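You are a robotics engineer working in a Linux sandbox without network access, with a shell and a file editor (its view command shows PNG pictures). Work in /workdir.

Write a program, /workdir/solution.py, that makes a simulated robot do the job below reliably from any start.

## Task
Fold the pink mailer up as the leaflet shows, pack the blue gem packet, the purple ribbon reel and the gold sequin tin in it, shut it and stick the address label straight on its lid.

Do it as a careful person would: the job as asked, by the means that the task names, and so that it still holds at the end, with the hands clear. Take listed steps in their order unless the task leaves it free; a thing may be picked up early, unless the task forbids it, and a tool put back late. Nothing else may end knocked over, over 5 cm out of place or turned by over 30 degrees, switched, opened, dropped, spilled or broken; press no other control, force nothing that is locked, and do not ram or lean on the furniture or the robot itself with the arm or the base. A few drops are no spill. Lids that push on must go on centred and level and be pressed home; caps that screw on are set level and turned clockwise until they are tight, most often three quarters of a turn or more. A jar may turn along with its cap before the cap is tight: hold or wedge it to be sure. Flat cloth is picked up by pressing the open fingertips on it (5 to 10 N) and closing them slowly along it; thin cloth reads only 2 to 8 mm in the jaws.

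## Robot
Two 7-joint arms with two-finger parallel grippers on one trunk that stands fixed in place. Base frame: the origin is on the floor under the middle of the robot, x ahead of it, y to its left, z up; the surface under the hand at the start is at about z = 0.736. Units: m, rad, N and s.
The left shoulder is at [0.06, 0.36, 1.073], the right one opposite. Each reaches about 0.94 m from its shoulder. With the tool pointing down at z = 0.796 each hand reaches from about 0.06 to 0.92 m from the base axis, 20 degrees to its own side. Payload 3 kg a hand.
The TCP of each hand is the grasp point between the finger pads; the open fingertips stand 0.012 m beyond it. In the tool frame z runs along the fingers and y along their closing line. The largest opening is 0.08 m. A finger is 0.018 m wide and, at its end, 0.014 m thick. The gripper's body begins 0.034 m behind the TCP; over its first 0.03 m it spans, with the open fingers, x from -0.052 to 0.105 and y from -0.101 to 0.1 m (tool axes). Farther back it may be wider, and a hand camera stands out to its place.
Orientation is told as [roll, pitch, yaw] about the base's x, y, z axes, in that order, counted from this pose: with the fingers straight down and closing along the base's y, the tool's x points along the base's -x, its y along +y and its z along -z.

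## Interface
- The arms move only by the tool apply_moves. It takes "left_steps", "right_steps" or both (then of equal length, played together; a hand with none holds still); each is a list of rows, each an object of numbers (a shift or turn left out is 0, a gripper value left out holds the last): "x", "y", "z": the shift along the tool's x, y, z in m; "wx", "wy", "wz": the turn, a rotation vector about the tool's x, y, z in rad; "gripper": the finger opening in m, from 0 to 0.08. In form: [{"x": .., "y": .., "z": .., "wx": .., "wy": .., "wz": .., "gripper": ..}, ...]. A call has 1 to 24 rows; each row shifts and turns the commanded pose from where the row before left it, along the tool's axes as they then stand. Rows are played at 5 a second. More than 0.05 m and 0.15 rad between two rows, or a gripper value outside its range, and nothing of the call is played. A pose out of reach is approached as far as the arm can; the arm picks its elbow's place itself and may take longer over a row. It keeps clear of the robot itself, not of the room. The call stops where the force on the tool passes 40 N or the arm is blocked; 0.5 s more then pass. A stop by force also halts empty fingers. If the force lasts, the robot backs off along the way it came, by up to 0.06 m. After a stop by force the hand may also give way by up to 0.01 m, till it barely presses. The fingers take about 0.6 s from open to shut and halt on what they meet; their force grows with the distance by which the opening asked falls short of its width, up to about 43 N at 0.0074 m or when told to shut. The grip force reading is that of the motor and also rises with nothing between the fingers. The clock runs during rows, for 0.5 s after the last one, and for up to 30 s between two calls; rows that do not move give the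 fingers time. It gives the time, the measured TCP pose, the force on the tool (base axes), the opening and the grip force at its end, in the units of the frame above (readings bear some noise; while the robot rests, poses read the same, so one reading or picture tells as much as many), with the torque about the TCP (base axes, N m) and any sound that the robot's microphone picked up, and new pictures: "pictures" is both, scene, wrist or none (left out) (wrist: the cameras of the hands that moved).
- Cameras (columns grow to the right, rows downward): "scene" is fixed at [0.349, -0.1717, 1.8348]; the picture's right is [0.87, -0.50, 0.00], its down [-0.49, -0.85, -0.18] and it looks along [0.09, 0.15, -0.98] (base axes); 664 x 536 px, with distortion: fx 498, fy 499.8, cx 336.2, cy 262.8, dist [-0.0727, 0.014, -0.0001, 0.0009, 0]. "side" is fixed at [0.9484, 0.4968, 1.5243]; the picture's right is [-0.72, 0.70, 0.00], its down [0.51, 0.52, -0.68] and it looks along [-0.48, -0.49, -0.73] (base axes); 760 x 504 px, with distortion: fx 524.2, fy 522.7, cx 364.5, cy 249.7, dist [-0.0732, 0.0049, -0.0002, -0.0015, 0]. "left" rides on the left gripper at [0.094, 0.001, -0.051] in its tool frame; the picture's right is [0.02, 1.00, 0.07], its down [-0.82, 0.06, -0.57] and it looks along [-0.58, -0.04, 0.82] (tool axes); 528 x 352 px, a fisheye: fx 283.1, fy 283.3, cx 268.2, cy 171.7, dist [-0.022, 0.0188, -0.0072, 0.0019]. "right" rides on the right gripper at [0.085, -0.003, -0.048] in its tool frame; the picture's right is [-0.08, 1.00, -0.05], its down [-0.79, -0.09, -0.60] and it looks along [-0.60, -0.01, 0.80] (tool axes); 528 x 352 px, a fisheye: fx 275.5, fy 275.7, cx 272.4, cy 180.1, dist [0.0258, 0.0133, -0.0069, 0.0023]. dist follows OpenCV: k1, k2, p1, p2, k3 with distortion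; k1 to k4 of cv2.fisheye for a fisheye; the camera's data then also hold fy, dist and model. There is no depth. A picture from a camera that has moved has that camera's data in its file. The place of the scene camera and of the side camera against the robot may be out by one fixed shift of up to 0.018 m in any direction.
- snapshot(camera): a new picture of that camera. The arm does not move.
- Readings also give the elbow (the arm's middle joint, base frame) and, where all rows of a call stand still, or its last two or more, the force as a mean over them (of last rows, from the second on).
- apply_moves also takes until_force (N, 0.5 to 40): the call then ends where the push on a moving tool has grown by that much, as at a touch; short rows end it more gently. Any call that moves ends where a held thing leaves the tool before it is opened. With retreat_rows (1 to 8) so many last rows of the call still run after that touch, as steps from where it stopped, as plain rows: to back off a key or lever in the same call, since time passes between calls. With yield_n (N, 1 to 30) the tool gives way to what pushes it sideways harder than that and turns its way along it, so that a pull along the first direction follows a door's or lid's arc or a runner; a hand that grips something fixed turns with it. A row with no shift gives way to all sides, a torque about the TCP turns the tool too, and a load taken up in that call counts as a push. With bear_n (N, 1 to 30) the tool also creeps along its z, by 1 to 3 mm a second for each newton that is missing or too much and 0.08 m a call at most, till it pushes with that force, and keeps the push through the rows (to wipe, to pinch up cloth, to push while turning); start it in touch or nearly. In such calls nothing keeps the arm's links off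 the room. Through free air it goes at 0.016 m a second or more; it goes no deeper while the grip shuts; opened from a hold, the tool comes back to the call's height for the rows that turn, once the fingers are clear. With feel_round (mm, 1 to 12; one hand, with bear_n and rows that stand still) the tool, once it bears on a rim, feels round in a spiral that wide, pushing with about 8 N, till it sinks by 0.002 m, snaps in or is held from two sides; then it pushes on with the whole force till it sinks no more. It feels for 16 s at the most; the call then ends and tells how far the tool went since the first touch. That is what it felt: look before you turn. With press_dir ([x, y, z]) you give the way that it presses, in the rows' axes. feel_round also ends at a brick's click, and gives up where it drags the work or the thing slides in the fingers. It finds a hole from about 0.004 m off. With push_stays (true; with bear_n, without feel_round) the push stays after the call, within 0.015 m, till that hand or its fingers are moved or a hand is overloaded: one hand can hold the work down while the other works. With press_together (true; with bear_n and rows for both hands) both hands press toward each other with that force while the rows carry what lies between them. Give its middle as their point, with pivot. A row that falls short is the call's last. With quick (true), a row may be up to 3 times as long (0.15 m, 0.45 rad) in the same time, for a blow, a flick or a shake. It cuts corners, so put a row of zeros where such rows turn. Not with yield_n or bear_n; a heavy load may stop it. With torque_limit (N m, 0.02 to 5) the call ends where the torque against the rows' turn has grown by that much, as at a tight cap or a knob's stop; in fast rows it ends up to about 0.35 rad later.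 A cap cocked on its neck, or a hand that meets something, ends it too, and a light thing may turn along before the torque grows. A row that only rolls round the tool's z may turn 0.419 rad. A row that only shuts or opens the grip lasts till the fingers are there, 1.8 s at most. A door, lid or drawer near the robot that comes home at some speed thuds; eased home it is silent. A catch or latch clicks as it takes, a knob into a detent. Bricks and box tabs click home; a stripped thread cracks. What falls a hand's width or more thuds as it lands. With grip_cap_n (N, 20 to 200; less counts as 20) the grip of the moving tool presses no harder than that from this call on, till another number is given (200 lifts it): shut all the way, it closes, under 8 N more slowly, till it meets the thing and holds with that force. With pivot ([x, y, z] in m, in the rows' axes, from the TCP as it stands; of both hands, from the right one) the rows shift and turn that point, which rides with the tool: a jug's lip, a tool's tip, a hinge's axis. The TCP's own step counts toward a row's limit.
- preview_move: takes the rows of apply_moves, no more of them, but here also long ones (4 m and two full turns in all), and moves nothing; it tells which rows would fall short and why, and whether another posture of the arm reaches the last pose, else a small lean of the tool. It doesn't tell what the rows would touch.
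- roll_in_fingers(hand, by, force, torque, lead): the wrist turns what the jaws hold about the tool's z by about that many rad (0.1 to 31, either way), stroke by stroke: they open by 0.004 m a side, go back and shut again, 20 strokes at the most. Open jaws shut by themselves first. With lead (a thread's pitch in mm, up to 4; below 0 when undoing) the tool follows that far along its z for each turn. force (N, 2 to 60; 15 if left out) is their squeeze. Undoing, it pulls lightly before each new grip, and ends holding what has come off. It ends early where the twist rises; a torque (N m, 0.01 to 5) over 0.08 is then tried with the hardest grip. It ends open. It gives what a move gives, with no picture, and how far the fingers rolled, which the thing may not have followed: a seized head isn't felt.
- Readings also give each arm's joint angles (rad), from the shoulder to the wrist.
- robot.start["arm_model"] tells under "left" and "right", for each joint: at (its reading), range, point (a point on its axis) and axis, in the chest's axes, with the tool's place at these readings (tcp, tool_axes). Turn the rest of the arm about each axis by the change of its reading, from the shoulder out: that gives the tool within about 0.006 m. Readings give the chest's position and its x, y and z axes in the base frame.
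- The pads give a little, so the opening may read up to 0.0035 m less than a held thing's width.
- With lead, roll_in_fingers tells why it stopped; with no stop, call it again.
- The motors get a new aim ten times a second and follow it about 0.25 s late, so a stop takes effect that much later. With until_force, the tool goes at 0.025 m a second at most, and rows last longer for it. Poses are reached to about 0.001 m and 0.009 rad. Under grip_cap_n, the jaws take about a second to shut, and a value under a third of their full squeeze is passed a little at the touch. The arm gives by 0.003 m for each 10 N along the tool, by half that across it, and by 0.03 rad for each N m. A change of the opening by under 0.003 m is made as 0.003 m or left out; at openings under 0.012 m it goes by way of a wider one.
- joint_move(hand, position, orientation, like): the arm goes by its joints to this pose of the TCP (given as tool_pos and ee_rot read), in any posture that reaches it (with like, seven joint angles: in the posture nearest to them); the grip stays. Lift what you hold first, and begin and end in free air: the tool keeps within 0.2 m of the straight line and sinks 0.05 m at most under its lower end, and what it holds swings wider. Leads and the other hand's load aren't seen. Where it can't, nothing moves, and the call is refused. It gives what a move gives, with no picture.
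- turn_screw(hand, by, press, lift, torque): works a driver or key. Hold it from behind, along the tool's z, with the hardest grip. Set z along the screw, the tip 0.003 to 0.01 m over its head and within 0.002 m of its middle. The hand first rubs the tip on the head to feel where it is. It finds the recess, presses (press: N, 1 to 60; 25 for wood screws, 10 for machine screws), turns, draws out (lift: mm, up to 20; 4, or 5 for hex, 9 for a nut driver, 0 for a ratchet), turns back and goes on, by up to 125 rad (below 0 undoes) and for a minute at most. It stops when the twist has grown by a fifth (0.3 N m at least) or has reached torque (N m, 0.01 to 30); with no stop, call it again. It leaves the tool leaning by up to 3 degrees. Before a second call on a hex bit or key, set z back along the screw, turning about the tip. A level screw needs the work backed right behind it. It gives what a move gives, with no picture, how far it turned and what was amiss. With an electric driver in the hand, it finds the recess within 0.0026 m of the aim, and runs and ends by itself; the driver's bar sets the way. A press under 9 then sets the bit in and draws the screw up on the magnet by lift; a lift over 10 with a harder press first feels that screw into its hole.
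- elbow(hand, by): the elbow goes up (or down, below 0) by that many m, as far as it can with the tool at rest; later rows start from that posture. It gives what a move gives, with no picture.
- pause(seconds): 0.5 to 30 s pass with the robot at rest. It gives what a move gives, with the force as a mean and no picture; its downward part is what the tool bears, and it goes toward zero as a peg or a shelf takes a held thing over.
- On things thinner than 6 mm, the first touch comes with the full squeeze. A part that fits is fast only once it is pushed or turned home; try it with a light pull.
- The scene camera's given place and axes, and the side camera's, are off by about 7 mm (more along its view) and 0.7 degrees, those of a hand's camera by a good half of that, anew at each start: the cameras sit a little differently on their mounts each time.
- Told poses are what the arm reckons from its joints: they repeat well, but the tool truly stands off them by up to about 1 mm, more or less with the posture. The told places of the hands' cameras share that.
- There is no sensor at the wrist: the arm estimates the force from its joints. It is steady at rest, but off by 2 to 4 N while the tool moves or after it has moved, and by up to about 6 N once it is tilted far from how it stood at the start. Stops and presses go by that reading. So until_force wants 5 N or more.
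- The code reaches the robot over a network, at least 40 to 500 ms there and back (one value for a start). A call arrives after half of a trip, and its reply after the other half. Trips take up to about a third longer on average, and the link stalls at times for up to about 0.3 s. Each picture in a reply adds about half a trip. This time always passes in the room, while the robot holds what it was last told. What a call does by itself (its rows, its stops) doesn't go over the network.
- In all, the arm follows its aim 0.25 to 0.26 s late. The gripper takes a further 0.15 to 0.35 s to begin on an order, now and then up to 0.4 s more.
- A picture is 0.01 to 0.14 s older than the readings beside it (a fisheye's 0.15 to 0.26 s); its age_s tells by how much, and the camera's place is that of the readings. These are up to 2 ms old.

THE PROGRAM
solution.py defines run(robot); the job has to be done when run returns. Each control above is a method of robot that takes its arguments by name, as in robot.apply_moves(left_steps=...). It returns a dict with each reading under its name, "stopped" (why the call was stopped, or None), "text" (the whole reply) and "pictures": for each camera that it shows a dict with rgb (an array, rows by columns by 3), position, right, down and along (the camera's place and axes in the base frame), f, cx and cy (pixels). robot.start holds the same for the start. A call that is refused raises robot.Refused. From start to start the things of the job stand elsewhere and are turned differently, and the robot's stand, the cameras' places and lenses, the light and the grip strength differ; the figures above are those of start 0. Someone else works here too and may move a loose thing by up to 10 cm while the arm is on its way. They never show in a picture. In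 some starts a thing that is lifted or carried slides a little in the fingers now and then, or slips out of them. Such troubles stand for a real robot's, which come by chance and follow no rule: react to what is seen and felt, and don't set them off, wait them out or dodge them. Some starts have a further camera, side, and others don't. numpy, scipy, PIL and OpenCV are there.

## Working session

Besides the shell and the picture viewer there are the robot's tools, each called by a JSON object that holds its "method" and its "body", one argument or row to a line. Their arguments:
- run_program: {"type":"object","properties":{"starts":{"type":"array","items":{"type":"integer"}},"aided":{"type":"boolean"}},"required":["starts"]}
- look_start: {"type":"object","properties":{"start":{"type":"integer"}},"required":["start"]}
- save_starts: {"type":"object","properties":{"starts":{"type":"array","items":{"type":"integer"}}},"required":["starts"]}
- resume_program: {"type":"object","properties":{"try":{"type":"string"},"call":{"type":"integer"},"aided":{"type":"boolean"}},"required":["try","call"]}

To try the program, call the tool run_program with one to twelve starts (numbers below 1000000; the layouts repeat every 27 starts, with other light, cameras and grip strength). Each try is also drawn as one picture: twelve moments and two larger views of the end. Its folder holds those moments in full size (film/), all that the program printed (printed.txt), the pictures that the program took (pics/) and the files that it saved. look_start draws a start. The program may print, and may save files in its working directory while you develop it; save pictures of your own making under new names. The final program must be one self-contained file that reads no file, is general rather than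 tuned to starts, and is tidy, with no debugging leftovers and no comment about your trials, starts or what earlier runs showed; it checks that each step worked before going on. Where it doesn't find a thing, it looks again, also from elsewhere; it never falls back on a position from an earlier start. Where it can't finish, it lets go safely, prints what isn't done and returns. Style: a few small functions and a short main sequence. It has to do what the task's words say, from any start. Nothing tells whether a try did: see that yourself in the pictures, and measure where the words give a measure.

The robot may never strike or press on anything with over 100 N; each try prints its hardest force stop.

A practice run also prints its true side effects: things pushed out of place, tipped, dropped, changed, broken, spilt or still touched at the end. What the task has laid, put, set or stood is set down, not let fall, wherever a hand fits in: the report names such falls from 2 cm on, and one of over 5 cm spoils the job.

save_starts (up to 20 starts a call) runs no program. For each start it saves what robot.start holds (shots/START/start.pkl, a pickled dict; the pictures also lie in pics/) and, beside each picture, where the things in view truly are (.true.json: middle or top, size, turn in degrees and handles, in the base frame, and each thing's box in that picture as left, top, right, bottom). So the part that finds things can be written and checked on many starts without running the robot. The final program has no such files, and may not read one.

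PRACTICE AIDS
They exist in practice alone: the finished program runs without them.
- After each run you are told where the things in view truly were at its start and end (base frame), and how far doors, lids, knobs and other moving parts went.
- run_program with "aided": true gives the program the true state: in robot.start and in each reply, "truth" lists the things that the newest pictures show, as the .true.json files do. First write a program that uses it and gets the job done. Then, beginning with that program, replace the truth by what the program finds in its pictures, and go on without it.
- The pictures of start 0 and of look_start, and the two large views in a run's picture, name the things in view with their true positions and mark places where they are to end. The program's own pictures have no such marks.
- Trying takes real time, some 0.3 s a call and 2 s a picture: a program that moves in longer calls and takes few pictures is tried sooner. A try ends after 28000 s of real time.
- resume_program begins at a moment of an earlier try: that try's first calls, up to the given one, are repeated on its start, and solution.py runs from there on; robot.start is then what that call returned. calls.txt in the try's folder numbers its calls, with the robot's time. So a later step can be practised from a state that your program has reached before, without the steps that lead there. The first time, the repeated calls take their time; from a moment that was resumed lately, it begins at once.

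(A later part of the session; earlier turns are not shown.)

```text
truly, at the start (base frame, m): pink mailer middle [0.648, -0.022, 0.735], turned -32.0 degrees; blue gem packet middle [0.583, 0.23, 0.742], turned -100.0 degrees; pink mailer inside top [0.65, -0.018, 0.736], turned -32.0 degrees; purple ribbon reel middle [0.491, -0.168, 0.742], turned -60.0 degrees; gold sequin tin middle [0.476, 0.348, 0.741], turned -130.0 degrees; address label middle [0.614, -0.337, 0.809], turned -84.0 degrees; label feeder middle [0.662, -0.332, 0.771], turned -84.0 degrees; pink mailer left lid wing middle [0.648, 0.169, 0.735], turned to 0.0 degrees (shut 90.0, open 0.0); pink mailer left back ear middle [0.598, 0.103, 0.735], turned to 0.0 degrees (shut 90.0, open 0.0); pink mailer right front ear middle [0.697, -0.146, 0.735], turned to -0.0 degrees (shut 90.0, open 0.0); pink mailer left inner wall middle [0.489, 0.076, 0.735], turned to -0.0 degrees (shut 90.0, open 0.0); pink mailer left wall top middle [0.517, 0.058, 0.735], turned to -0.0 degrees (shut 90.0, open 0.0); pink mailer front wall middle [0.605, -0.091, 0.735], turned to 0.0 degrees (shut 90.0, open 0.0); pink mailer left outer wall middle [0.546, 0.041, 0.735], turned to -0.0 degrees (shut 90.0, open 0.0); pink mailer lid middle [0.733, 0.117, 0.735], turned to -0.0 degrees (shut 90.0, open 0.0); pink mailer tuck flap middle [0.773, 0.182, 0.735], turned to -0.0 degrees (shut 90.0, open 0.0)
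truly, at the end (base frame, m): pink mailer middle [0.53, 0.09, 0.735], turned -93.0 degrees; blue gem packet middle [0.53, 0.06, 0.745], turned -4.0 degrees; pink mailer inside top [0.534, 0.09, 0.736], turned -93.0 degrees; purple ribbon reel middle [0.526, 0.115, 0.745], turned -73.0 degrees; gold sequin tin middle [0.524, 0.065, 0.761], turned -124.0 degrees; address label middle [0.529, 0.07, 0.796], turned -96.0 degrees; label feeder middle [0.662, -0.332, 0.771], turned -84.0 degrees; pink mailer left wall top middle [0.535, 0.175, 0.796], turned to 89.7 degrees (shut 90.0, open 0.0); pink mailer left outer wall middle [0.536, 0.178, 0.766], turned to 89.5 degrees (shut 90.0, open 0.0); pink mailer left front ear middle [0.506, 0.177, 0.764], turned to 89.4 degrees (shut 90.0, open 0.0); pink mailer left lid wing middle [0.537, 0.165, 0.772], turned to 94.6 degrees (shut 90.0, open 0.0); pink mailer left inner wall middle [0.535, 0.171, 0.766], turned to 89.7 degrees (shut 90.0, open 0.0); pink mailer left back ear middle [0.564, 0.173, 0.764], turned to 89.5 degrees (shut 90.0, open 0.0); pink mailer right wall top middle [0.525, 0.005, 0.796], turned to 88.0 degrees (shut 90.0, open 0.0); pink mailer lid middle [0.531, 0.09, 0.794], turned to 91.5 degrees (shut 90.0, open 0.0); pink mailer right outer wall middle [0.525, 0.002, 0.766], turned to 89.5 degrees (shut 90.0, open 0.0)
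truly, parts that move: pink mailer left lid wing turns from 90 (shut) to 0 (open) degrees: 0 at the start, 0 to 159.2 on the way, 94.6 at the end; pink mailer left back ear turns from 90 (shut) to 0 (open) degrees: 0 at the start, 0 to 148 on the way, 89.5 at the end; pink mailer right front ear turns from 90 (shut) to 0 (open) degrees: -0 at the start, -53.9 to 153.7 on the way, 89.4 at the end; pink mailer left inner wall turns from 90 (shut) to 0 (open) degrees: -0 at the start, -0 to 141 on the way, 89.7 at the end; pink mailer left wall top turns from 90 (shut) to 0 (open) degrees: -0 at the start, -2.3 to 91.1 on the way, 89.7 at the end; pink mailer front wall turns from 90 (shut) to 0 (open) degrees: 0 at the start, 0 to 153.5 on the way, 89.8 at the end; pink mailer left outer wall turns from 90 (shut) to 0 (open) degrees: -0 at the start, -0 to 90.5 on the way, 89.5 at the end; pink mailer lid turns from 90 (shut) to 0 (open) degrees: -0 at the start, -18.1 to 91.5 on the way, 91.5 at the end

# survey @0: 
# room @29: goal[0.53 0.09]|ribbon reel w51.5|>[ 0.49 -0.24]|down3.3|sequin tin w49.0|>[0.48 0.42]|down3.0|gem packet w44.2|>[0.71 0.36]|down3.4|drag37-58 1.7 1.6|
# F @119: pry-0.3 e0 F=16|pry-0.3 e2 F=40| F=16|fold F=149 lfe=-32 rfe=-32 19N|> F=92 rfe=-54|
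# ears r @145: pry-0.1 e0 rfe=-29 rbe=27|pry-0.1 e0 rbe=50| rbe=22|fold rbe=150 3N|> rbe=89|sweep F=86 rfe=154|> rfe=92|
# ears l @174: pry-0.4 e0 lbe=25|pry-0.4 e2 lbe=49| lbe=21|fold lbe=148 3N|> lbe=88|sweep lfe=149|> lfe=88|
# B @205: pry-0.2 e0 rt=13 ri=14|pry-0.2 e1 ri=32| rt=1 ri=12|up B=53 10N|hold B=82 lbe=92|trim-4 B=87|
# side r @243: fold ro=7 rt=11 ri=133 4N|> ri=72|trim3|up w2.9 ro=1 rt=-2 ri=20 5N|rest ro=47 ri=43|
# roll r @267: in ro=90 rt=5 ri=90|down g31 lbe=98 rt=10 ri=139 1N|z19.5 lbe=88 rt=69 ri=106|[!293 heard: click] z17.2 rt=89 ri=91|anchor|
# side l @311: pry-0.3 e0 lt=14 li=15|pry-0.3 e0 li=34| lt=1 li=13|fold lo=6 lt=10 li=133 2N|> li=72|up w2.9 lo=85 lt=-2 li=20 6N|rest lo=48 li=44|
# roll l @340: in lo=90 lt=5 li=90|down g31 li=139 4N|[!356 left tool] z19.4 lt=71 li=103|[!362 left tool] [!364 heard: click] z17.4 lt=91 li=89|anchor F=89|
# gem @391: gem packet w44.3|down1.9|
# rib @421: ribbon reel w51.6|down3.2|
# seq @451: sequin tin w48.7|down7.8|
# wing l @480: wing lid=-6 lw=159|> lw=95|<496 0,2,0.5>
# wing r @501: wing rw=159|> rw=95|
# tuck @517: bent lid=-18 tuck=82|> lid=-5 tuck=48|<528 -1,2,-0.9>
# shut @528: over tuck=86| lid=16 tuck=113| lid=29 7N| lid=58 9N| lid=80 tuck=98 12N|press lid=92 tuck=88|press|
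# label @546: w0.20|pin4.8|label 1.00 -3.0 B=91|
END [0.53, 0.09, 0.735] -93.0 ('cket', [30, 2, 10], 0) ('reel', [-25, -5, 10], 0) (' tin', [25, -5, 26], 0) ('abel', [20, 0, 61], 2) -3.0 lw=95 rw=95

start 78: the program ran to its end; ended at 1228 s after 600 calls; force stops 1, the hardest at 40 N; side effects: none; picture: runs/092_start78/film.png
truly, at the start (base frame, m): pink mailer middle [0.497, -0.116, 0.749], turned -131.0 degrees; blue gem packet middle [0.442, 0.131, 0.755], turned -132.0 degrees; pink mailer inside top [0.5, -0.118, 0.75], turned -131.0 degrees; purple ribbon reel middle [0.458, 0.242, 0.755], turned -147.0 degrees; gold sequin tin middle [0.389, -0.376, 0.756], turned 8.0 degrees; address label middle [0.518, -0.456, 0.822], turned -111.0 degrees; pink mailer right lid wing middle [0.555, -0.297, 0.749], turned to 0.0 degrees (shut 90.0, open 0.0); pink mailer right back ear middle [0.487, -0.25, 0.749], turned to 0.0 degrees (shut 90.0, open 0.0); label feeder middle [0.563, -0.474, 0.785], turned -111.0 degrees; pink mailer right inner wall middle [0.375, -0.256, 0.749], turned to -0.0 degrees (shut 90.0, open 0.0); pink mailer right wall top middle [0.397, -0.231, 0.749], turned to -0.0 degrees (shut 90.0, open 0.0); pink mailer right outer wall middle [0.419, -0.206, 0.749], turned to -0.0 degrees (shut 90.0, open 0.0); pink mailer lid middle [0.62, -0.222, 0.749], turned to -0.0 degrees (shut 90.0, open 0.0); pink mailer back wall middle [0.559, -0.17, 0.749], turned to -0.0 degrees (shut 90.0, open 0.0); pink mailer left inner wall middle [0.619, 0.024, 0.749], turned to -0.0 degrees (shut 90.0, open 0.0); pink mailer left wall top middle [0.597, 0.0, 0.749], turned to -0.0 degrees (shut 90.0, open 0.0)
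truly, at the end (base frame, m): pink mailer middle [0.472, 0.044, 0.749], turned -96.0 degrees; blue gem packet middle [0.471, 0.017, 0.758], turned 173.0 degrees; pink mailer inside top [0.476, 0.043, 0.75], turned -96.0 degrees; purple ribbon reel middle [0.471, 0.072, 0.758], turned -133.0 degrees; gold sequin tin middle [0.465, 0.021, 0.774], turned 1.0 degrees; address label middle [0.471, 0.026, 0.809], turned -95.0 degrees; label feeder middle [0.563, -0.474, 0.785], turned -111.0 degrees; pink mailer right wall top middle [0.463, -0.041, 0.81], turned to 88.9 degrees (shut 90.0, open 0.0); pink mailer left wall top middle [0.481, 0.128, 0.81], turned to 90.1 degrees (shut 90.0, open 0.0); pink mailer right back ear middle [0.492, -0.044, 0.777], turned to 89.5 degrees (shut 90.0, open 0.0); pink mailer right outer wall middle [0.463, -0.044, 0.779], turned to 89.5 degrees (shut 90.0, open 0.0); pink mailer right lid wing middle [0.466, -0.033, 0.785], turned to 90.9 degrees (shut 90.0, open 0.0); pink mailer right inner wall middle [0.464, -0.037, 0.78], turned to 90.4 degrees (shut 90.0, open 0.0); pink mailer left outer wall middle [0.482, 0.132, 0.779], turned to 89.5 degrees (shut 90.0, open 0.0); pink mailer left back ear middle [0.51, 0.125, 0.777], turned to 89.5 degrees (shut 90.0, open 0.0); pink mailer left inner wall middle [0.481, 0.125, 0.78], turned to 89.2 degrees (shut 90.0, open 0.0)
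truly, parts that move: pink mailer right lid wing turns from 90 (shut) to 0 (open) degrees: 0 at the start, 0 to 153.8 on the way, 90.9 at the end; pink mailer right back ear turns from 90 (shut) to 0 (open) degrees: 0 at the start, 0 to 148.9 on the way, 89.5 at the end; pink mailer right inner wall turns from 90 (shut) to 0 (open) degrees: -0 at the start, -0 to 138 on the way, 90.4 at the end; pink mailer right wall top turns from 90 (shut) to 0 (open) degrees: -0 at the start, -2.2 to 90.5 on the way, 88.9 at the end; pink mailer right outer wall turns from 90 (shut) to 0 (open) degrees: -0 at the start, -0 to 90.5 on the way, 89.5 at the end; pink mailer lid turns from 90 (shut) to 0 (open) degrees: -0 at the start, -17.2 to 91.5 on the way, 91.5 at the end; pink mailer back wall turns from 90 (shut) to 0 (open) degrees: -0 at the start, -0 to 91.2 on the way, 91.1 at the end; pink mailer left inner wall turns from 90 (shut) to 0 (open) degrees: -0 at the start, -0 to 141.1 on the way, 89.2 at the end

# survey @0: 
# room @30: goal[0.46  0.045]|missed|missed|ribbon reel w51.5|>[0.51 0.38]|down2.8|gem packet w43.2|>[0.64 0.32]|down2.7|drag-20+41 1.7 1.6|
# F @118: pry-0.1 e0 F=18|[!129 stopped in row 5 (left hand): F 40 N] pry-0.1 e4 F=43| F=17|fold F=147 lfe=-26 rfe=-26 17N|> F=91 rfe=-49|
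# ears r @149: pry0.1 e0 rfe=-26 rbe=25|pry0.1 e2 rbe=49| rbe=21|fold rbe=149 2N|> rbe=89|sweep F=87 rfe=153|> rfe=91|
# ears l @180: pry-0.0 e0 lbe=25|pry-0.0 e2 lbe=50| lbe=22|fold lbe=150 3N|> lbe=89|sweep lfe=153|> lfe=91|
# B @211: pry-0.1 e0 rt=13 ri=14|pry-0.1 e1 ri=34| rt=1 ri=13|up B=54 11N|hold B=81|trim-5 B=87|
# side r @250: fold ro=7 rt=11 ri=132 4N|> ri=72|trim2|up w3.0 lbe=94 ro=1 rt=-2 ri=21 5N|rest ro=47 ri=44|
# roll r @274: in ro=89 rt=5 ri=90|down g32 rt=11 ri=138 1N|[!282 left tool] [!285 left tool] z19.7 lbe=89 rt=67 ri=108|[!302 heard: click] z17.6 rt=90 ri=90|anchor|
# side l @320: pry-0.1 e0 lt=14 li=15|pry-0.1 e0 li=32| lt=1 li=12|fold lo=7 lt=11 li=132 5N|> li=72|up w3.0 lo=86 lt=-2 li=20 9N|rest lo=48 li=44|
# roll l @349: in lo=90 lt=5 li=90|down g31 li=140 4N|[!357 left tool] [!366 left tool] z19.5 lt=70 li=105|[!373 heard: click] z17.4 lt=92 li=89|anchor|
# gem @399: gem packet w43.0|down1.3|
# rib @428: ribbon reel w51.5|down2.0|
# seq @457: sequin tin w43.9|down5.7|
# wing l @486: wing lid=-6 lw=157|> lw=93|
# wing r @508: wing rw=154|> rw=91|
# tuck @525: bent lid=-17 tuck=82|> lid=-4 tuck=48|
# shut @536: over B=90 tuck=85| lid=13 tuck=111| lid=30 5N| lid=59 6N| lid=82 tuck=97 8N|press lid=92 tuck=88|press|
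# label @554: w0.20|pin0.6|label 0.78 1.1|
END [0.472, 0.044, 0.749] -96.0 ('cket', [27, 2, 9], 0) ('reel', [-28, -4, 9], 0) (' tin', [24, -5, 25], 0) ('abel', [18, 1, 60], 3) 1.0

start 59: the program ran to its end; ended at 1371 s after 562 calls; force stops 0; side effects: none; picture: runs/092_start59/film.png
truly, at the start (base frame, m): pink mailer middle [0.513, -0.018, 0.75], turned -72.0 degrees; blue gem packet middle [0.488, 0.286, 0.757], turned -156.0 degrees; pink mailer inside top [0.516, -0.016, 0.752], turned -72.0 degrees; purple ribbon reel middle [0.604, 0.199, 0.757], turned 106.0 degrees; gold sequin tin middle [0.747, -0.201, 0.757], turned -126.0 degrees; address label middle [0.558, -0.419, 0.824], turned -54.0 degrees; pink mailer left back ear middle [0.555, 0.11, 0.75], turned to 0.0 degrees (shut 90.0, open 0.0); pink mailer left wall top middle [0.464, 0.127, 0.75], turned to -0.0 degrees (shut 90.0, open 0.0); pink mailer left outer wall middle [0.475, 0.095, 0.75], turned to -0.0 degrees (shut 90.0, open 0.0); pink mailer left inner wall middle [0.454, 0.159, 0.75], turned to -0.0 degrees (shut 90.0, open 0.0); pink mailer left lid wing middle [0.635, 0.128, 0.75], turned to 0.0 degrees (shut 90.0, open 0.0); pink mailer right inner wall middle [0.572, -0.194, 0.75], turned to -0.0 degrees (shut 90.0, open 0.0); label feeder middle [0.597, -0.391, 0.786], turned -54.0 degrees; pink mailer right wall top middle [0.561, -0.163, 0.75], turned to -0.0 degrees (shut 90.0, open 0.0); pink mailer right front ear middle [0.47, -0.145, 0.75], turned to -0.0 degrees (shut 90.0, open 0.0); pink mailer back wall middle [0.591, 0.008, 0.75], turned to -0.0 degrees (shut 90.0, open 0.0)
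truly, at the end (base frame, m): pink mailer middle [0.538, 0.058, 0.75], turned -92.0 degrees; blue gem packet middle [0.54, 0.032, 0.76], turned 178.0 degrees; pink mailer inside top [0.542, 0.058, 0.752], turned -92.0 degrees; purple ribbon reel middle [0.537, 0.092, 0.76], turned 115.0 degrees; gold sequin tin middle [0.535, 0.039, 0.776], turned -128.0 degrees; address label middle [0.54, 0.039, 0.811], turned -92.0 degrees; label feeder middle [0.597, -0.391, 0.786], turned -54.0 degrees; pink mailer left wall top middle [0.542, 0.144, 0.811], turned to 89.8 degrees (shut 90.0, open 0.0); pink mailer right wall top middle [0.535, -0.027, 0.811], turned to 88.9 degrees (shut 90.0, open 0.0); pink mailer left outer wall middle [0.542, 0.147, 0.781], turned to 89.5 degrees (shut 90.0, open 0.0); pink mailer left front ear middle [0.512, 0.145, 0.779], turned to 89.4 degrees (shut 90.0, open 0.0); pink mailer left inner wall middle [0.541, 0.14, 0.781], turned to 89.5 degrees (shut 90.0, open 0.0); pink mailer left lid wing middle [0.543, 0.134, 0.787], turned to 93.5 degrees (shut 90.0, open 0.0); pink mailer left back ear middle [0.57, 0.142, 0.779], turned to 89.5 degrees (shut 90.0, open 0.0); pink mailer right outer wall middle [0.535, -0.03, 0.781], turned to 89.5 degrees (shut 90.0, open 0.0); pink mailer right front ear middle [0.505, -0.025, 0.779], turned to 89.4 degrees (shut 90.0, open 0.0)
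truly, parts that move: pink mailer left back ear turns from 90 (shut) to 0 (open) degrees: 0 at the start, -0.1 to 149.7 on the way, 89.5 at the end; pink mailer left wall top turns from 90 (shut) to 0 (open) degrees: -0 at the start, -2.2 to 91.3 on the way, 89.8 at the end; pink mailer left outer wall turns from 90 (shut) to 0 (open) degrees: -0 at the start, -0 to 90.5 on the way, 89.5 at the end; pink mailer left inner wall turns from 90 (shut) to 0 (open) degrees: -0 at the start, -0 to 141.1 on the way, 89.5 at the end; pink mailer left lid wing turns from 90 (shut) to 0 (open) degrees: 0 at the start, 0 to 157.7 on the way, 93.5 at the end; pink mailer right inner wall turns from 90 (shut) to 0 (open) degrees: -0 at the start, -0 to 139.8 on the way, 90.4 at the end; pink mailer right wall top turns from 90 (shut) to 0 (open) degrees: -0 at the start, -2.2 to 90.2 on the way, 88.9 at the end; pink mailer right front ear turns from 90 (shut) to 0 (open) degrees: -0 at the start, -48.6 to 153 on the way, 89.4 at the end

# survey @0: 
# room @28: goal[0.53 0.06]|gem packet w42.8|>[0.49 0.39]|down3.0|ribbon reel w47.5|>[0.71 0.31]|down3.2|drag-3-18 1.4 1.6|
# F @93: pry0.1 e0 F=24|pry0.1 e3 F=48| F=21|fold F=148 lfe=-29 rfe=-29 18N|> F=91|
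# ears r @121: pry-0.4 e0 rbe=25|pry-0.4 e1 rbe=50| rbe=22|fold rbe=150 2N|> rbe=89|sweep F=86 rfe=153|> rfe=91|
# ears l @152: pry-0.4 e0 lbe=26|pry-0.4 e1 lbe=49| lbe=22|fold lbe=150 1N|> lbe=89|sweep lfe=154|> lfe=92|
# B @183: pry-0.2 e0 rt=14 ri=14|pry-0.2 e1 ri=34| rt=1 ri=14|up B=55 10N|hold B=84|
# side r @217: fold lbe=93 ro=6 rt=11 ri=132 2N|> ri=73|up w3.0 ro=85 rt=-2 ri=21 5N|rest ro=47 ri=44|
# roll r @238: in lbe=97 ro=90 rt=5 ri=90|down g30 rt=9 ri=140 3N|[!246 left tool] z19.7 lbe=89 rt=69 ri=107|[!264 heard: click] z17.4 rt=90 ri=90|anchor|
# side l @283: pry-0.4 e0 lt=14 li=14|pry-0.4 e0 li=32| lt=1 li=12|fold lo=6 lt=11 li=132 2N|> li=73|up w3.0 lo=85 lt=-2 li=20 2N|rest lo=48 li=44|
# roll l @312: in lo=90 lt=5 li=90|[!318 left tool] down g30 li=139 2N|[!327 left tool] z19.6 lt=70 li=106|[!336 heard: click] z17.2 lt=91 li=89|anchor F=89 B=89|
# gem @362: gem packet w42.8|down1.2|
# rib @392: ribbon reel w47.3|down2.2|
# seq @421: sequin tin w48.5|down6.9|
# wing l @450: wing lid=-6 lw=158|> lw=94|
# wing r @471: <477 0,2,-1.3>wing rw=151|> rw=91|
# tuck @487: bent lid=-17 tuck=82|> lid=-5 tuck=48|
# shut @498: over tuck=89| lid=14 tuck=114| lid=29 8N| lid=59 9N| lid=82 tuck=98 14N|[!506 left tool] press lid=91 tuck=88|press|
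# label @516: w0.50|pin1.5|label 1.00 -0.1|
END [0.538, 0.058, 0.75] -92.0 ('cket', [26, 3, 10], 0) ('reel', [-34, -2, 10], 0) (' tin', [19, -2, 26], 0) ('abel', [19, 3, 61], 3) 0.0 lw=94

start 80: the program ran to its end; ended at 1336 s after 588 calls; force stops 1, the hardest at 40 N; side effects: none; picture: runs/092_start80/film.png
truly, at the start (base frame, m): pink mailer middle [0.509, -0.113, 0.746], turned -70.0 degrees; blue gem packet middle [0.58, 0.213, 0.753], turned 66.0 degrees; pink mailer inside top [0.513, -0.111, 0.747], turned -70.0 degrees; purple ribbon reel middle [0.35, 0.027, 0.753], turned -116.0 degrees; gold sequin tin middle [0.324, -0.468, 0.753], turned -24.0 degrees; address label middle [0.577, -0.4, 0.82], turned -112.0 degrees; pink mailer left inner wall middle [0.447, 0.062, 0.746], turned to -0.0 degrees (shut 90.0, open 0.0); pink mailer left wall top middle [0.458, 0.031, 0.746], turned to -0.0 degrees (shut 90.0, open 0.0); pink mailer left outer wall middle [0.47, -0.001, 0.746], turned to -0.0 degrees (shut 90.0, open 0.0); pink mailer left back ear middle [0.549, 0.015, 0.746], turned to 0.0 degrees (shut 90.0, open 0.0); pink mailer right front ear middle [0.469, -0.241, 0.746], turned to -0.0 degrees (shut 90.0, open 0.0); pink mailer left front ear middle [0.398, -0.038, 0.746], turned to -0.0 degrees (shut 90.0, open 0.0); pink mailer left lid wing middle [0.629, 0.035, 0.746], turned to 0.0 degrees (shut 90.0, open 0.0); pink mailer right wall top middle [0.56, -0.257, 0.746], turned to -0.0 degrees (shut 90.0, open 0.0); pink mailer right inner wall middle [0.571, -0.288, 0.746], turned to -0.0 degrees (shut 90.0, open 0.0); pink mailer right outer wall middle [0.549, -0.225, 0.746], turned to -0.0 degrees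 (shut 90.0, open 0.0)
truly, at the end (base frame, m): pink mailer middle [0.507, 0.048, 0.746], turned -92.0 degrees; blue gem packet middle [0.507, 0.019, 0.756], turned -2.0 degrees; pink mailer inside top [0.511, 0.048, 0.747], turned -92.0 degrees; purple ribbon reel middle [0.507, 0.079, 0.756], turned -136.0 degrees; gold sequin tin middle [0.504, 0.025, 0.772], turned -26.0 degrees; address label middle [0.507, 0.028, 0.807], turned -93.0 degrees; label feeder middle [0.622, -0.418, 0.782], turned -112.0 degrees; pink mailer right wall top middle [0.504, -0.037, 0.807], turned to 89.8 degrees (shut 90.0, open 0.0); pink mailer left wall top middle [0.509, 0.133, 0.807], turned to 90.4 degrees (shut 90.0, open 0.0); pink mailer right outer wall middle [0.504, -0.041, 0.777], turned to 89.5 degrees (shut 90.0, open 0.0); pink mailer right back ear middle [0.533, -0.038, 0.775], turned to 89.5 degrees (shut 90.0, open 0.0); pink mailer left outer wall middle [0.509, 0.136, 0.777], turned to 89.5 degrees (shut 90.0, open 0.0); pink mailer right lid wing middle [0.506, -0.028, 0.782], turned to 92.8 degrees (shut 90.0, open 0.0); pink mailer right inner wall middle [0.504, -0.034, 0.777], turned to 89.5 degrees (shut 90.0, open 0.0); pink mailer right front ear middle [0.475, -0.037, 0.775], turned to 89.4 degrees (shut 90.0, open 0.0); pink mailer left lid wing middle [0.51, 0.124, 0.783], turned to 92.0 degrees (shut 90.0, open 0.0)
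truly, parts that move: pink mailer left inner wall turns from 90 (shut) to 0 (open) degrees: -0 at the start, -0 to 141.1 on the way, 88.9 at the end; pink mailer left wall top turns from 90 (shut) to 0 (open) degrees: -0 at the start, -2.2 to 92 on the way, 90.4 at the end; pink mailer left outer wall turns from 90 (shut) to 0 (open) degrees: -0 at the start, -0 to 90.5 on the way, 89.5 at the end; pink mailer left back ear turns from 90 (shut) to 0 (open) degrees: 0 at the start, -0.1 to 148.8 on the way, 89.5 at the end; pink mailer right front ear turns from 90 (shut) to 0 (open) degrees: -0 at the start, -56.8 to 151.2 on the way, 89.4 at the end; pink mailer left front ear turns from 90 (shut) to 0 (open) degrees: -0 at the start, -56.8 to 150.7 on the way, 89.4 at the end; pink mailer left lid wing turns from 90 (shut) to 0 (open) degrees: 0 at the start, 0 to 157 on the way, 92 at the end; pink mailer right wall top turns from 90 (shut) to 0 (open) degrees: -0 at the start, -0 to 91.4 on the way, 89.8 at the end

# survey @0: 
# room @29: goal[0.5   0.045]|gem packet w43.7|>[0.68 0.3 ]|down3.3|ribbon reel w47.6|>[ 0.34 -0.26]|down3.1|drag-2-20 1.6 1.8|
# F @96: pry-0.3 e0 F=16|pry-0.3 e2 F=41| F=17|fold F=148 lfe=-31 rfe=-31 19N|> F=92|
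# ears r @122: pry-0.4 e0 rbe=26|pry-0.4 e1 rbe=50| rbe=22|fold rbe=149 4N|> rbe=89|sweep F=86 rfe=151|> rfe=90|
# ears l @152: pry-0.1 e0 lbe=25|pry-0.1 e1 lbe=49| lbe=22|fold lbe=149 3N|> lbe=89|sweep lfe=151|> lfe=90|
# B @182: pry-0.5 e0 rt=13 ri=14|pry-0.5 e0 ri=30| rt=3 ri=11|up B=55 10N|hold B=84|<216 0,2,-0.8>trim-2|<221 0,3,-0.9>
# side r @221: fold ro=7 rt=15 ri=128 3N|> B=88 ri=71|<232 2,2,-0.1>trim2|<237 1,2,-0.2>up w2.8 ro=1 rt=2 ri=18 5N|rest lbe=92 ro=46 ri=41|<248 -1,2,-0.7>
# roll r @248: in ro=90 rt=9 ri=86|down g31 rt=13 ri=137 2N|[!256 left tool] [!265 left tool] z19.6 lbe=89 rt=70 ri=106|z19.2|[!282 heard: click] z17.3 rt=91 ri=89|anchor|
# side l @303: pry-0.4 e1 lt=14 li=15|pry-0.4 e1 li=32| lt=1 li=12|fold lo=6 lt=10 li=132 3N|> li=73|up w2.8 lo=85 lt=-2 li=20 4N|rest lo=48 li=44|
# roll l @333: in lo=90 lt=5 li=90|down g30 li=140 3N|[!349 left tool] z19.3 lt=71 li=103|[!355 stopped in row 1 (left hand): F 40 N] [!357 heard: click] z17.1 lt=92 li=88|anchor|<380 0,2,-0.3>
# gem @385: gem packet w43.7|down1.3|
# rib @414: ribbon reel w47.6|down3.1|<443 -1,2,0.0>
# seq @443: sequin tin w47.6|down9.4|<473 -0,2,0.1>
# wing l @473: <479 -0,2,0.3>wing lid=-6 lw=157|> lw=92|<489 -2,2,0.2><495 -0,2,-0.2>
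# wing r @495: <502 0,3,-0.4>wing rw=156|> rw=93|<513 0,3,-0.7>
# tuck @513: bent lid=-18 tuck=82|> lid=-5 tuck=48|<524 0,2,-0.6>
# shut @524: over tuck=85| lid=18 tuck=114| lid=28 8N| lid=57 9N| lid=80 tuck=98 14N|press lid=86 tuck=93|[!533 left tool] press lid=92 tuck=88|
# label @542: w0.30|pin1.2|label 1.00 -1.8|
END [0.507, 0.048, 0.746] -92.0 ('cket', [29, 1, 10], 0) ('reel', [-31, -1, 10], 0) (' tin', [23, -2, 26], 0) ('abel', [20, 1, 61], 3) -1.0

start 54: the program ran to its end; ended at 1425 s after 567 calls; force stops 0; side effects: none; picture: runs/092_start54/film.png
truly, at the start (base frame, m): pink mailer middle [0.497, 0.017, 0.738], turned -55.0 degrees; blue gem packet middle [0.398, 0.312, 0.744], turned 179.0 degrees; pink mailer inside top [0.501, 0.02, 0.739], turned -55.0 degrees; purple ribbon reel middle [0.68, 0.342, 0.744], turned -160.0 degrees; gold sequin tin middle [0.426, -0.312, 0.745], turned 132.0 degrees; address label middle [0.43, -0.424, 0.812], turned -87.0 degrees; pink mailer right front ear middle [0.493, -0.117, 0.738], turned to -0.0 degrees (shut 90.0, open 0.0); pink mailer right wall top middle [0.585, -0.108, 0.738], turned to -0.0 degrees (shut 90.0, open 0.0); pink mailer right inner wall middle [0.604, -0.135, 0.738], turned to -0.0 degrees (shut 90.0, open 0.0); pink mailer right outer wall middle [0.566, -0.08, 0.738], turned to -0.0 degrees (shut 90.0, open 0.0); pink mailer left back ear middle [0.502, 0.151, 0.738], turned to 0.0 degrees (shut 90.0, open 0.0); pink mailer left lid wing middle [0.573, 0.192, 0.738], turned to 0.0 degrees (shut 90.0, open 0.0); label feeder middle [0.478, -0.422, 0.774], turned -87.0 degrees; pink mailer left inner wall middle [0.391, 0.169, 0.738], turned to -0.0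 degrees (shut 90.0, open 0.0); pink mailer front wall middle [0.431, -0.03, 0.738], turned to 0.0 degrees (shut 90.0, open 0.0); pink mailer left wall top middle [0.41, 0.142, 0.738], turned to -0.0 degrees (shut 90.0, open 0.0)
truly, at the end (base frame, m): pink mailer middle [0.492, 0.048, 0.738], turned -91.0 degrees; blue gem packet middle [0.493, 0.019, 0.747], turned 180.0 degrees; pink mailer inside top [0.496, 0.048, 0.739], turned -91.0 degrees; purple ribbon reel middle [0.49, 0.073, 0.747], turned -154.0 degrees; gold sequin tin middle [0.484, 0.02, 0.764], turned -154.0 degrees; address label middle [0.493, 0.029, 0.798], turned -90.0 degrees; label feeder middle [0.478, -0.422, 0.774], turned -87.0 degrees; pink mailer right wall top middle [0.491, -0.038, 0.799], turned to 89.2 degrees (shut 90.0, open 0.0); pink mailer left wall top middle [0.493, 0.133, 0.799], turned to 90.3 degrees (shut 90.0, open 0.0); pink mailer right outer wall middle [0.491, -0.041, 0.769], turned to 89.5 degrees (shut 90.0, open 0.0); pink mailer right inner wall middle [0.491, -0.034, 0.769], turned to 90.1 degrees (shut 90.0, open 0.0); pink mailer right lid wing middle [0.493, -0.028, 0.774], turned to 93.2 degrees (shut 90.0, open 0.0); pink mailer left outer wall middle [0.493, 0.136, 0.769], turned to 89.5 degrees (shut 90.0, open 0.0); pink mailer left back ear middle [0.521, 0.132, 0.767], turned to 89.5 degrees (shut 90.0, open 0.0); pink mailer left lid wing middle [0.494, 0.124, 0.774], turned to 92.5 degrees (shut 90.0, open 0.0); pink mailer left inner wall middle [0.493, 0.129, 0.769], turned to 89.1 degrees (shut 90.0, open 0.0)
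truly, parts that move: pink mailer right front ear turns from 90 (shut) to 0 (open) degrees: -0 at the start, -63.5 to 153.2 on the way, 89.4 at the end; pink mailer right wall top turns from 90 (shut) to 0 (open) degrees: -0 at the start, -0 to 89.7 on the way, 89.2 at the end; pink mailer right inner wall turns from 90 (shut) to 0 (open) degrees: -0 at the start, -0 to 139 on the way, 90.1 at the end; pink mailer right outer wall turns from 90 (shut) to 0 (open) degrees: -0 at the start, -0.2 to 90.5 on the way, 89.5 at the end; pink mailer left back ear turns from 90 (shut) to 0 (open) degrees: 0 at the start, -0.1 to 148.5 on the way, 89.5 at the end; pink mailer left lid wing turns from 90 (shut) to 0 (open) degrees: 0 at the start, 0 to 156.4 on the way, 92.5 at the end; pink mailer left inner wall turns from 90 (shut) to 0 (open) degrees: -0 at the start, -0 to 140.9 on the way, 89.1 at the end; pink mailer front wall turns from 90 (shut) to 0 (open) degrees: 0 at the start, 0 to 156.4 on the way, 89.3 at the end

# survey @0: 
# room @29: goal[0.48  0.045]|gem packet w44.0|>[0.43 0.38]|down3.3|drag14-35 1.5 2.1|
# F @71: pry0.3 e0 F=21|pry0.3 e2 F=47| F=21|fold F=149 lfe=-32 rfe=-32 19N|> F=94|
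# ears r @97: pry0.0 e0 rbe=24|pry0.0 e1 rbe=48| rbe=21|fold rbe=150 1N|> rbe=90|sweep F=85 rfe=153|> rfe=91|
# ears l @128: pry-0.8 e0 lbe=25|pry-0.8 e2 lbe=50| lbe=22|fold lbe=148 2N|> lbe=88|sweep lfe=153|> lfe=91|
# B @159: pry0.1 e1 rt=13 ri=14|pry0.1 e1 ri=33| rt=1 ri=13|up B=55 9N|hold B=84|trim-2|
# side r @197: fold ro=6 rt=11 ri=132 3N|> B=88 ri=74|trim2|up w2.8 ro=83 ri=22 5N|rest ro=46 ri=46|
# roll r @224: in lbe=92 ro=89 ri=92|down g30 ri=139 2N|z19.8 lbe=88 ri=106|[!249 heard: click] z17.6 ri=90|anchor F=89 rt=89|
# side l @268: pry-0.7 e0 lt=14 li=14|pry-0.7 e0 li=32| lt=1 li=13|fold lo=6 lt=11 li=132 1N|> li=73|up w2.8 lo=86 lt=-2 li=20 5N|rest lo=48 li=43|
# roll l @297: in lo=89 lt=5 li=90|down g30 li=140 3N|z19.0 lt=70 li=104|[!320 heard: click] z17.0 lt=92 li=89|anchor|
# gem @349: missed|gem packet w44.0|down0.9|
# rib @390: ribbon reel w54.8|down2.1|
# seq @420: sequin tin w42.4|down11.4|
# wing l @450: wing lid=-7 lw=156|> lw=93|<466 -1,1,-0.1><472 -1,2,0.2>
# wing r @472: wing rw=157|> rw=93|
# tuck @490: bent lid=-17 tuck=82|> lid=-3 tuck=47|
# shut @501: over tuck=85| lid=19 tuck=112| lid=29 7N|[!507 left tool]  lid=62 11N| lid=86 tuck=92 9N|press lid=92 tuck=88|press|
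# label @520: w0.40|pin2.0|label 1.00 0.9|
END [0.492, 0.048, 0.738] -91.0 ('cket', [29, 2, 9], 0) ('reel', [-25, -2, 9], 0) (' tin', [28, -8, 26], 0) ('abel', [19, 1, 60], 3) 1.0 rw=93

start 64: the program ran to its end; ended at 1277 s after 604 calls; force stops 1, the hardest at 40 N; side effects: none; picture: runs/092_start64/film.png
truly, at the start (base frame, m): pink mailer middle [0.619, -0.013, 0.736], turned 63.0 degrees; blue gem packet middle [0.46, 0.301, 0.742], turned 180.0 degrees; pink mailer inside top [0.616, -0.011, 0.738], turned 63.0 degrees; purple ribbon reel middle [0.699, 0.274, 0.742], turned -104.0 degrees; gold sequin tin middle [0.539, -0.262, 0.742], turned -31.0 degrees; address label middle [0.578, -0.371, 0.81], turned -83.0 degrees; label feeder middle [0.626, -0.365, 0.772], turned -83.0 degrees; pink mailer left front ear middle [0.643, -0.145, 0.736], turned to -0.0 degrees (shut 90.0, open 0.0); pink mailer left inner wall middle [0.536, -0.179, 0.736], turned to -0.0 degrees (shut 90.0, open 0.0); pink mailer left wall top middle [0.551, -0.15, 0.736], turned to -0.0 degrees (shut 90.0, open 0.0); pink mailer left outer wall middle [0.566, -0.12, 0.736], turned to -0.0 degrees (shut 90.0, open 0.0); pink mailer right lid wing middle [0.519, 0.149, 0.736], turned to 0.0 degrees (shut 90.0, open 0.0); pink mailer right back ear middle [0.596, 0.119, 0.736], turned to 0.0 degrees (shut 90.0, open 0.0); pink mailer front wall middle [0.692, -0.05, 0.736], turned to 0.0 degrees (shut 90.0, open 0.0); pink mailer left back ear middle [0.499, -0.073, 0.736], turned to 0.0 degrees (shut 90.0, open 0.0); pink mailer right inner wall middle [0.703, 0.153, 0.736], turned to -0.0 degrees (shut 90.0, open 0.0)
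truly, at the end (base frame, m): pink mailer middle [0.581, 0.126, 0.736], turned -91.0 degrees; blue gem packet middle [0.584, 0.097, 0.745], turned 179.0 degrees; pink mailer inside top [0.585, 0.126, 0.738], turned -91.0 degrees; purple ribbon reel middle [0.58, 0.157, 0.745], turned -95.0 degrees; gold sequin tin middle [0.578, 0.104, 0.76], turned 29.0 degrees; address label middle [0.581, 0.108, 0.797], turned -89.0 degrees; pink mailer left wall top middle [0.582, 0.212, 0.797], turned to 89.3 degrees (shut 90.0, open 0.0); label feeder middle [0.626, -0.365, 0.772], turned -83.0 degrees; pink mailer left front ear middle [0.553, 0.212, 0.766], turned to 89.4 degrees (shut 90.0, open 0.0); pink mailer left outer wall middle [0.582, 0.215, 0.767], turned to 89.5 degrees (shut 90.0, open 0.0); pink mailer left lid wing middle [0.584, 0.202, 0.773], turned to 93.0 degrees (shut 90.0, open 0.0); pink mailer left inner wall middle [0.582, 0.208, 0.768], turned to 90.1 degrees (shut 90.0, open 0.0); pink mailer left back ear middle [0.611, 0.211, 0.765], turned to 89.5 degrees (shut 90.0, open 0.0); pink mailer lid middle [0.582, 0.126, 0.795], turned to 91.5 degrees (shut 90.0, open 0.0); pink mailer front wall middle [0.529, 0.127, 0.766], turned to 89.3 degrees (shut 90.0, open 0.0); pink mailer tuck flap middle [0.532, 0.127, 0.766], turned to 88.1 degrees (shut 90.0, open 0.0)
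truly, parts that move: pink mailer left front ear turns from 90 (shut) to 0 (open) degrees: -0 at the start, -49.8 to 155.2 on the way, 89.4 at the end; pink mailer left inner wall turns from 90 (shut) to 0 (open) degrees: -0 at the start, -0 to 140.9 on the way, 90.1 at the end; pink mailer left wall top turns from 90 (shut) to 0 (open) degrees: -0 at the start, -2.2 to 91.4 on the way, 89.3 at the end; pink mailer left outer wall turns from 90 (shut) to 0 (open) degrees: -0 at the start, -0 to 90.5 on the way, 89.5 at the end; pink mailer right lid wing turns from 90 (shut) to 0 (open) degrees: 0 at the start, -1.3 to 155.4 on the way, 92.3 at the end; pink mailer right back ear turns from 90 (shut) to 0 (open) degrees: 0 at the start, 0 to 148.3 on the way, 89.5 at the end; pink mailer front wall turns from 90 (shut) to 0 (open) degrees: 0 at the start, 0 to 152.3 on the way, 89.3 at the end; pink mailer left back ear turns from 90 (shut) to 0 (open) degrees: 0 at the start, -0.1 to 151.5 on the way, 89.5 at the end

# survey @0: 
# room @28: goal[0.56 0.12]|gem packet w45.1|>[0.46 0.45]|down2.9|ribbon reel w49.6|>[0.74 0.38]|down3.0|drag-5-65 2.1 1.2|drag67-89 2.0 0.9|
# F @115: pry-0.6 e0 F=16|[!126 stopped in row 5 (left hand): F 40 N] pry-0.6 e2 F=40| F=15|fold F=147 lfe=-27 rfe=-27 17N|> F=91 rfe=-50|
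# ears r @144: pry-0.7 e0 rfe=-26 rbe=25|pry-0.7 e2 rbe=48| rbe=21|fold rbe=148 3N|> rbe=89|sweep F=84 rfe=151|> rfe=90|
# ears l @176: pry0.1 e0 lbe=24|pry0.1 e0 lbe=47| lbe=20|fold lbe=152 2N|> lbe=90|sweep lfe=155|> lfe=92|
# B @205: pry-0.6 e0 rt=13 ri=14|pry-0.6 e0 ri=31| rt=1 ri=12|up B=46 10N|hold B=78|trim-8 B=86|
# side r @242: fold ro=6 rt=11 ri=131 3N|> ri=72|trim2|up w2.9 ro=1 rt=-2 ri=21 4N|rest ro=47 ri=44|
# roll r @266: in ro=90 rt=5 ri=90|down g31 lbe=100 rt=13 ri=138 4N|[!277 left tool] [!283 left tool] z19.1 lbe=90 rt=70 ri=106|z19.2|[!301 heard: click] z16.8 rt=90 ri=90|anchor F=89|
# side l @320: pry0.0 e1 lt=14 li=15|pry0.0 e1 li=34| lt=1 li=13|fold lo=7 lt=11 li=134 3N|> li=73|up w2.9 lo=85 lt=-2 li=20 6N|rest lo=48 li=44|
# roll l @350: in lo=90 lt=5 li=91|down g31 li=140 3N|[!358 left tool] [!367 left tool] z19.6 lt=71 li=102|[!374 heard: click] z17.7 lt=91 li=89|anchor|
# gem @400: gem packet w45.1|down1.4|
# rib @430: ribbon reel w49.6|down2.2|
# seq @459: sequin tin w45.8|down6.5|
# wing l @489: wing lid=-6 lw=156|> lw=93|<505 -1,2,0.8>
# wing r @510: wing rw=155|> rw=92|
# tuck @526: bent lid=-18 tuck=82|> lid=-5 tuck=48|<537 -2,1,0.3>
# shut @537: over B=90 tuck=88| lid=12 tuck=113| lid=30 6N|[!543 left tool]  lid=60 11N| lid=82 tuck=98 12N|press lid=92 tuck=88|press|
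# label @557: w0.60|pin0.7|label 1.00 2.1|
END [0.581, 0.126, 0.736] -91.0 ('cket', [29, 4, 9], 0) ('reel', [-31, -2, 9], 0) (' tin', [22, -3, 24], 0) ('abel', [18, 0, 61], 3) 2.0

start 65: the program ran to its end; ended at 1254 s after 578 calls; force stops 0; side effects: none; picture: runs/092_start65/film.png
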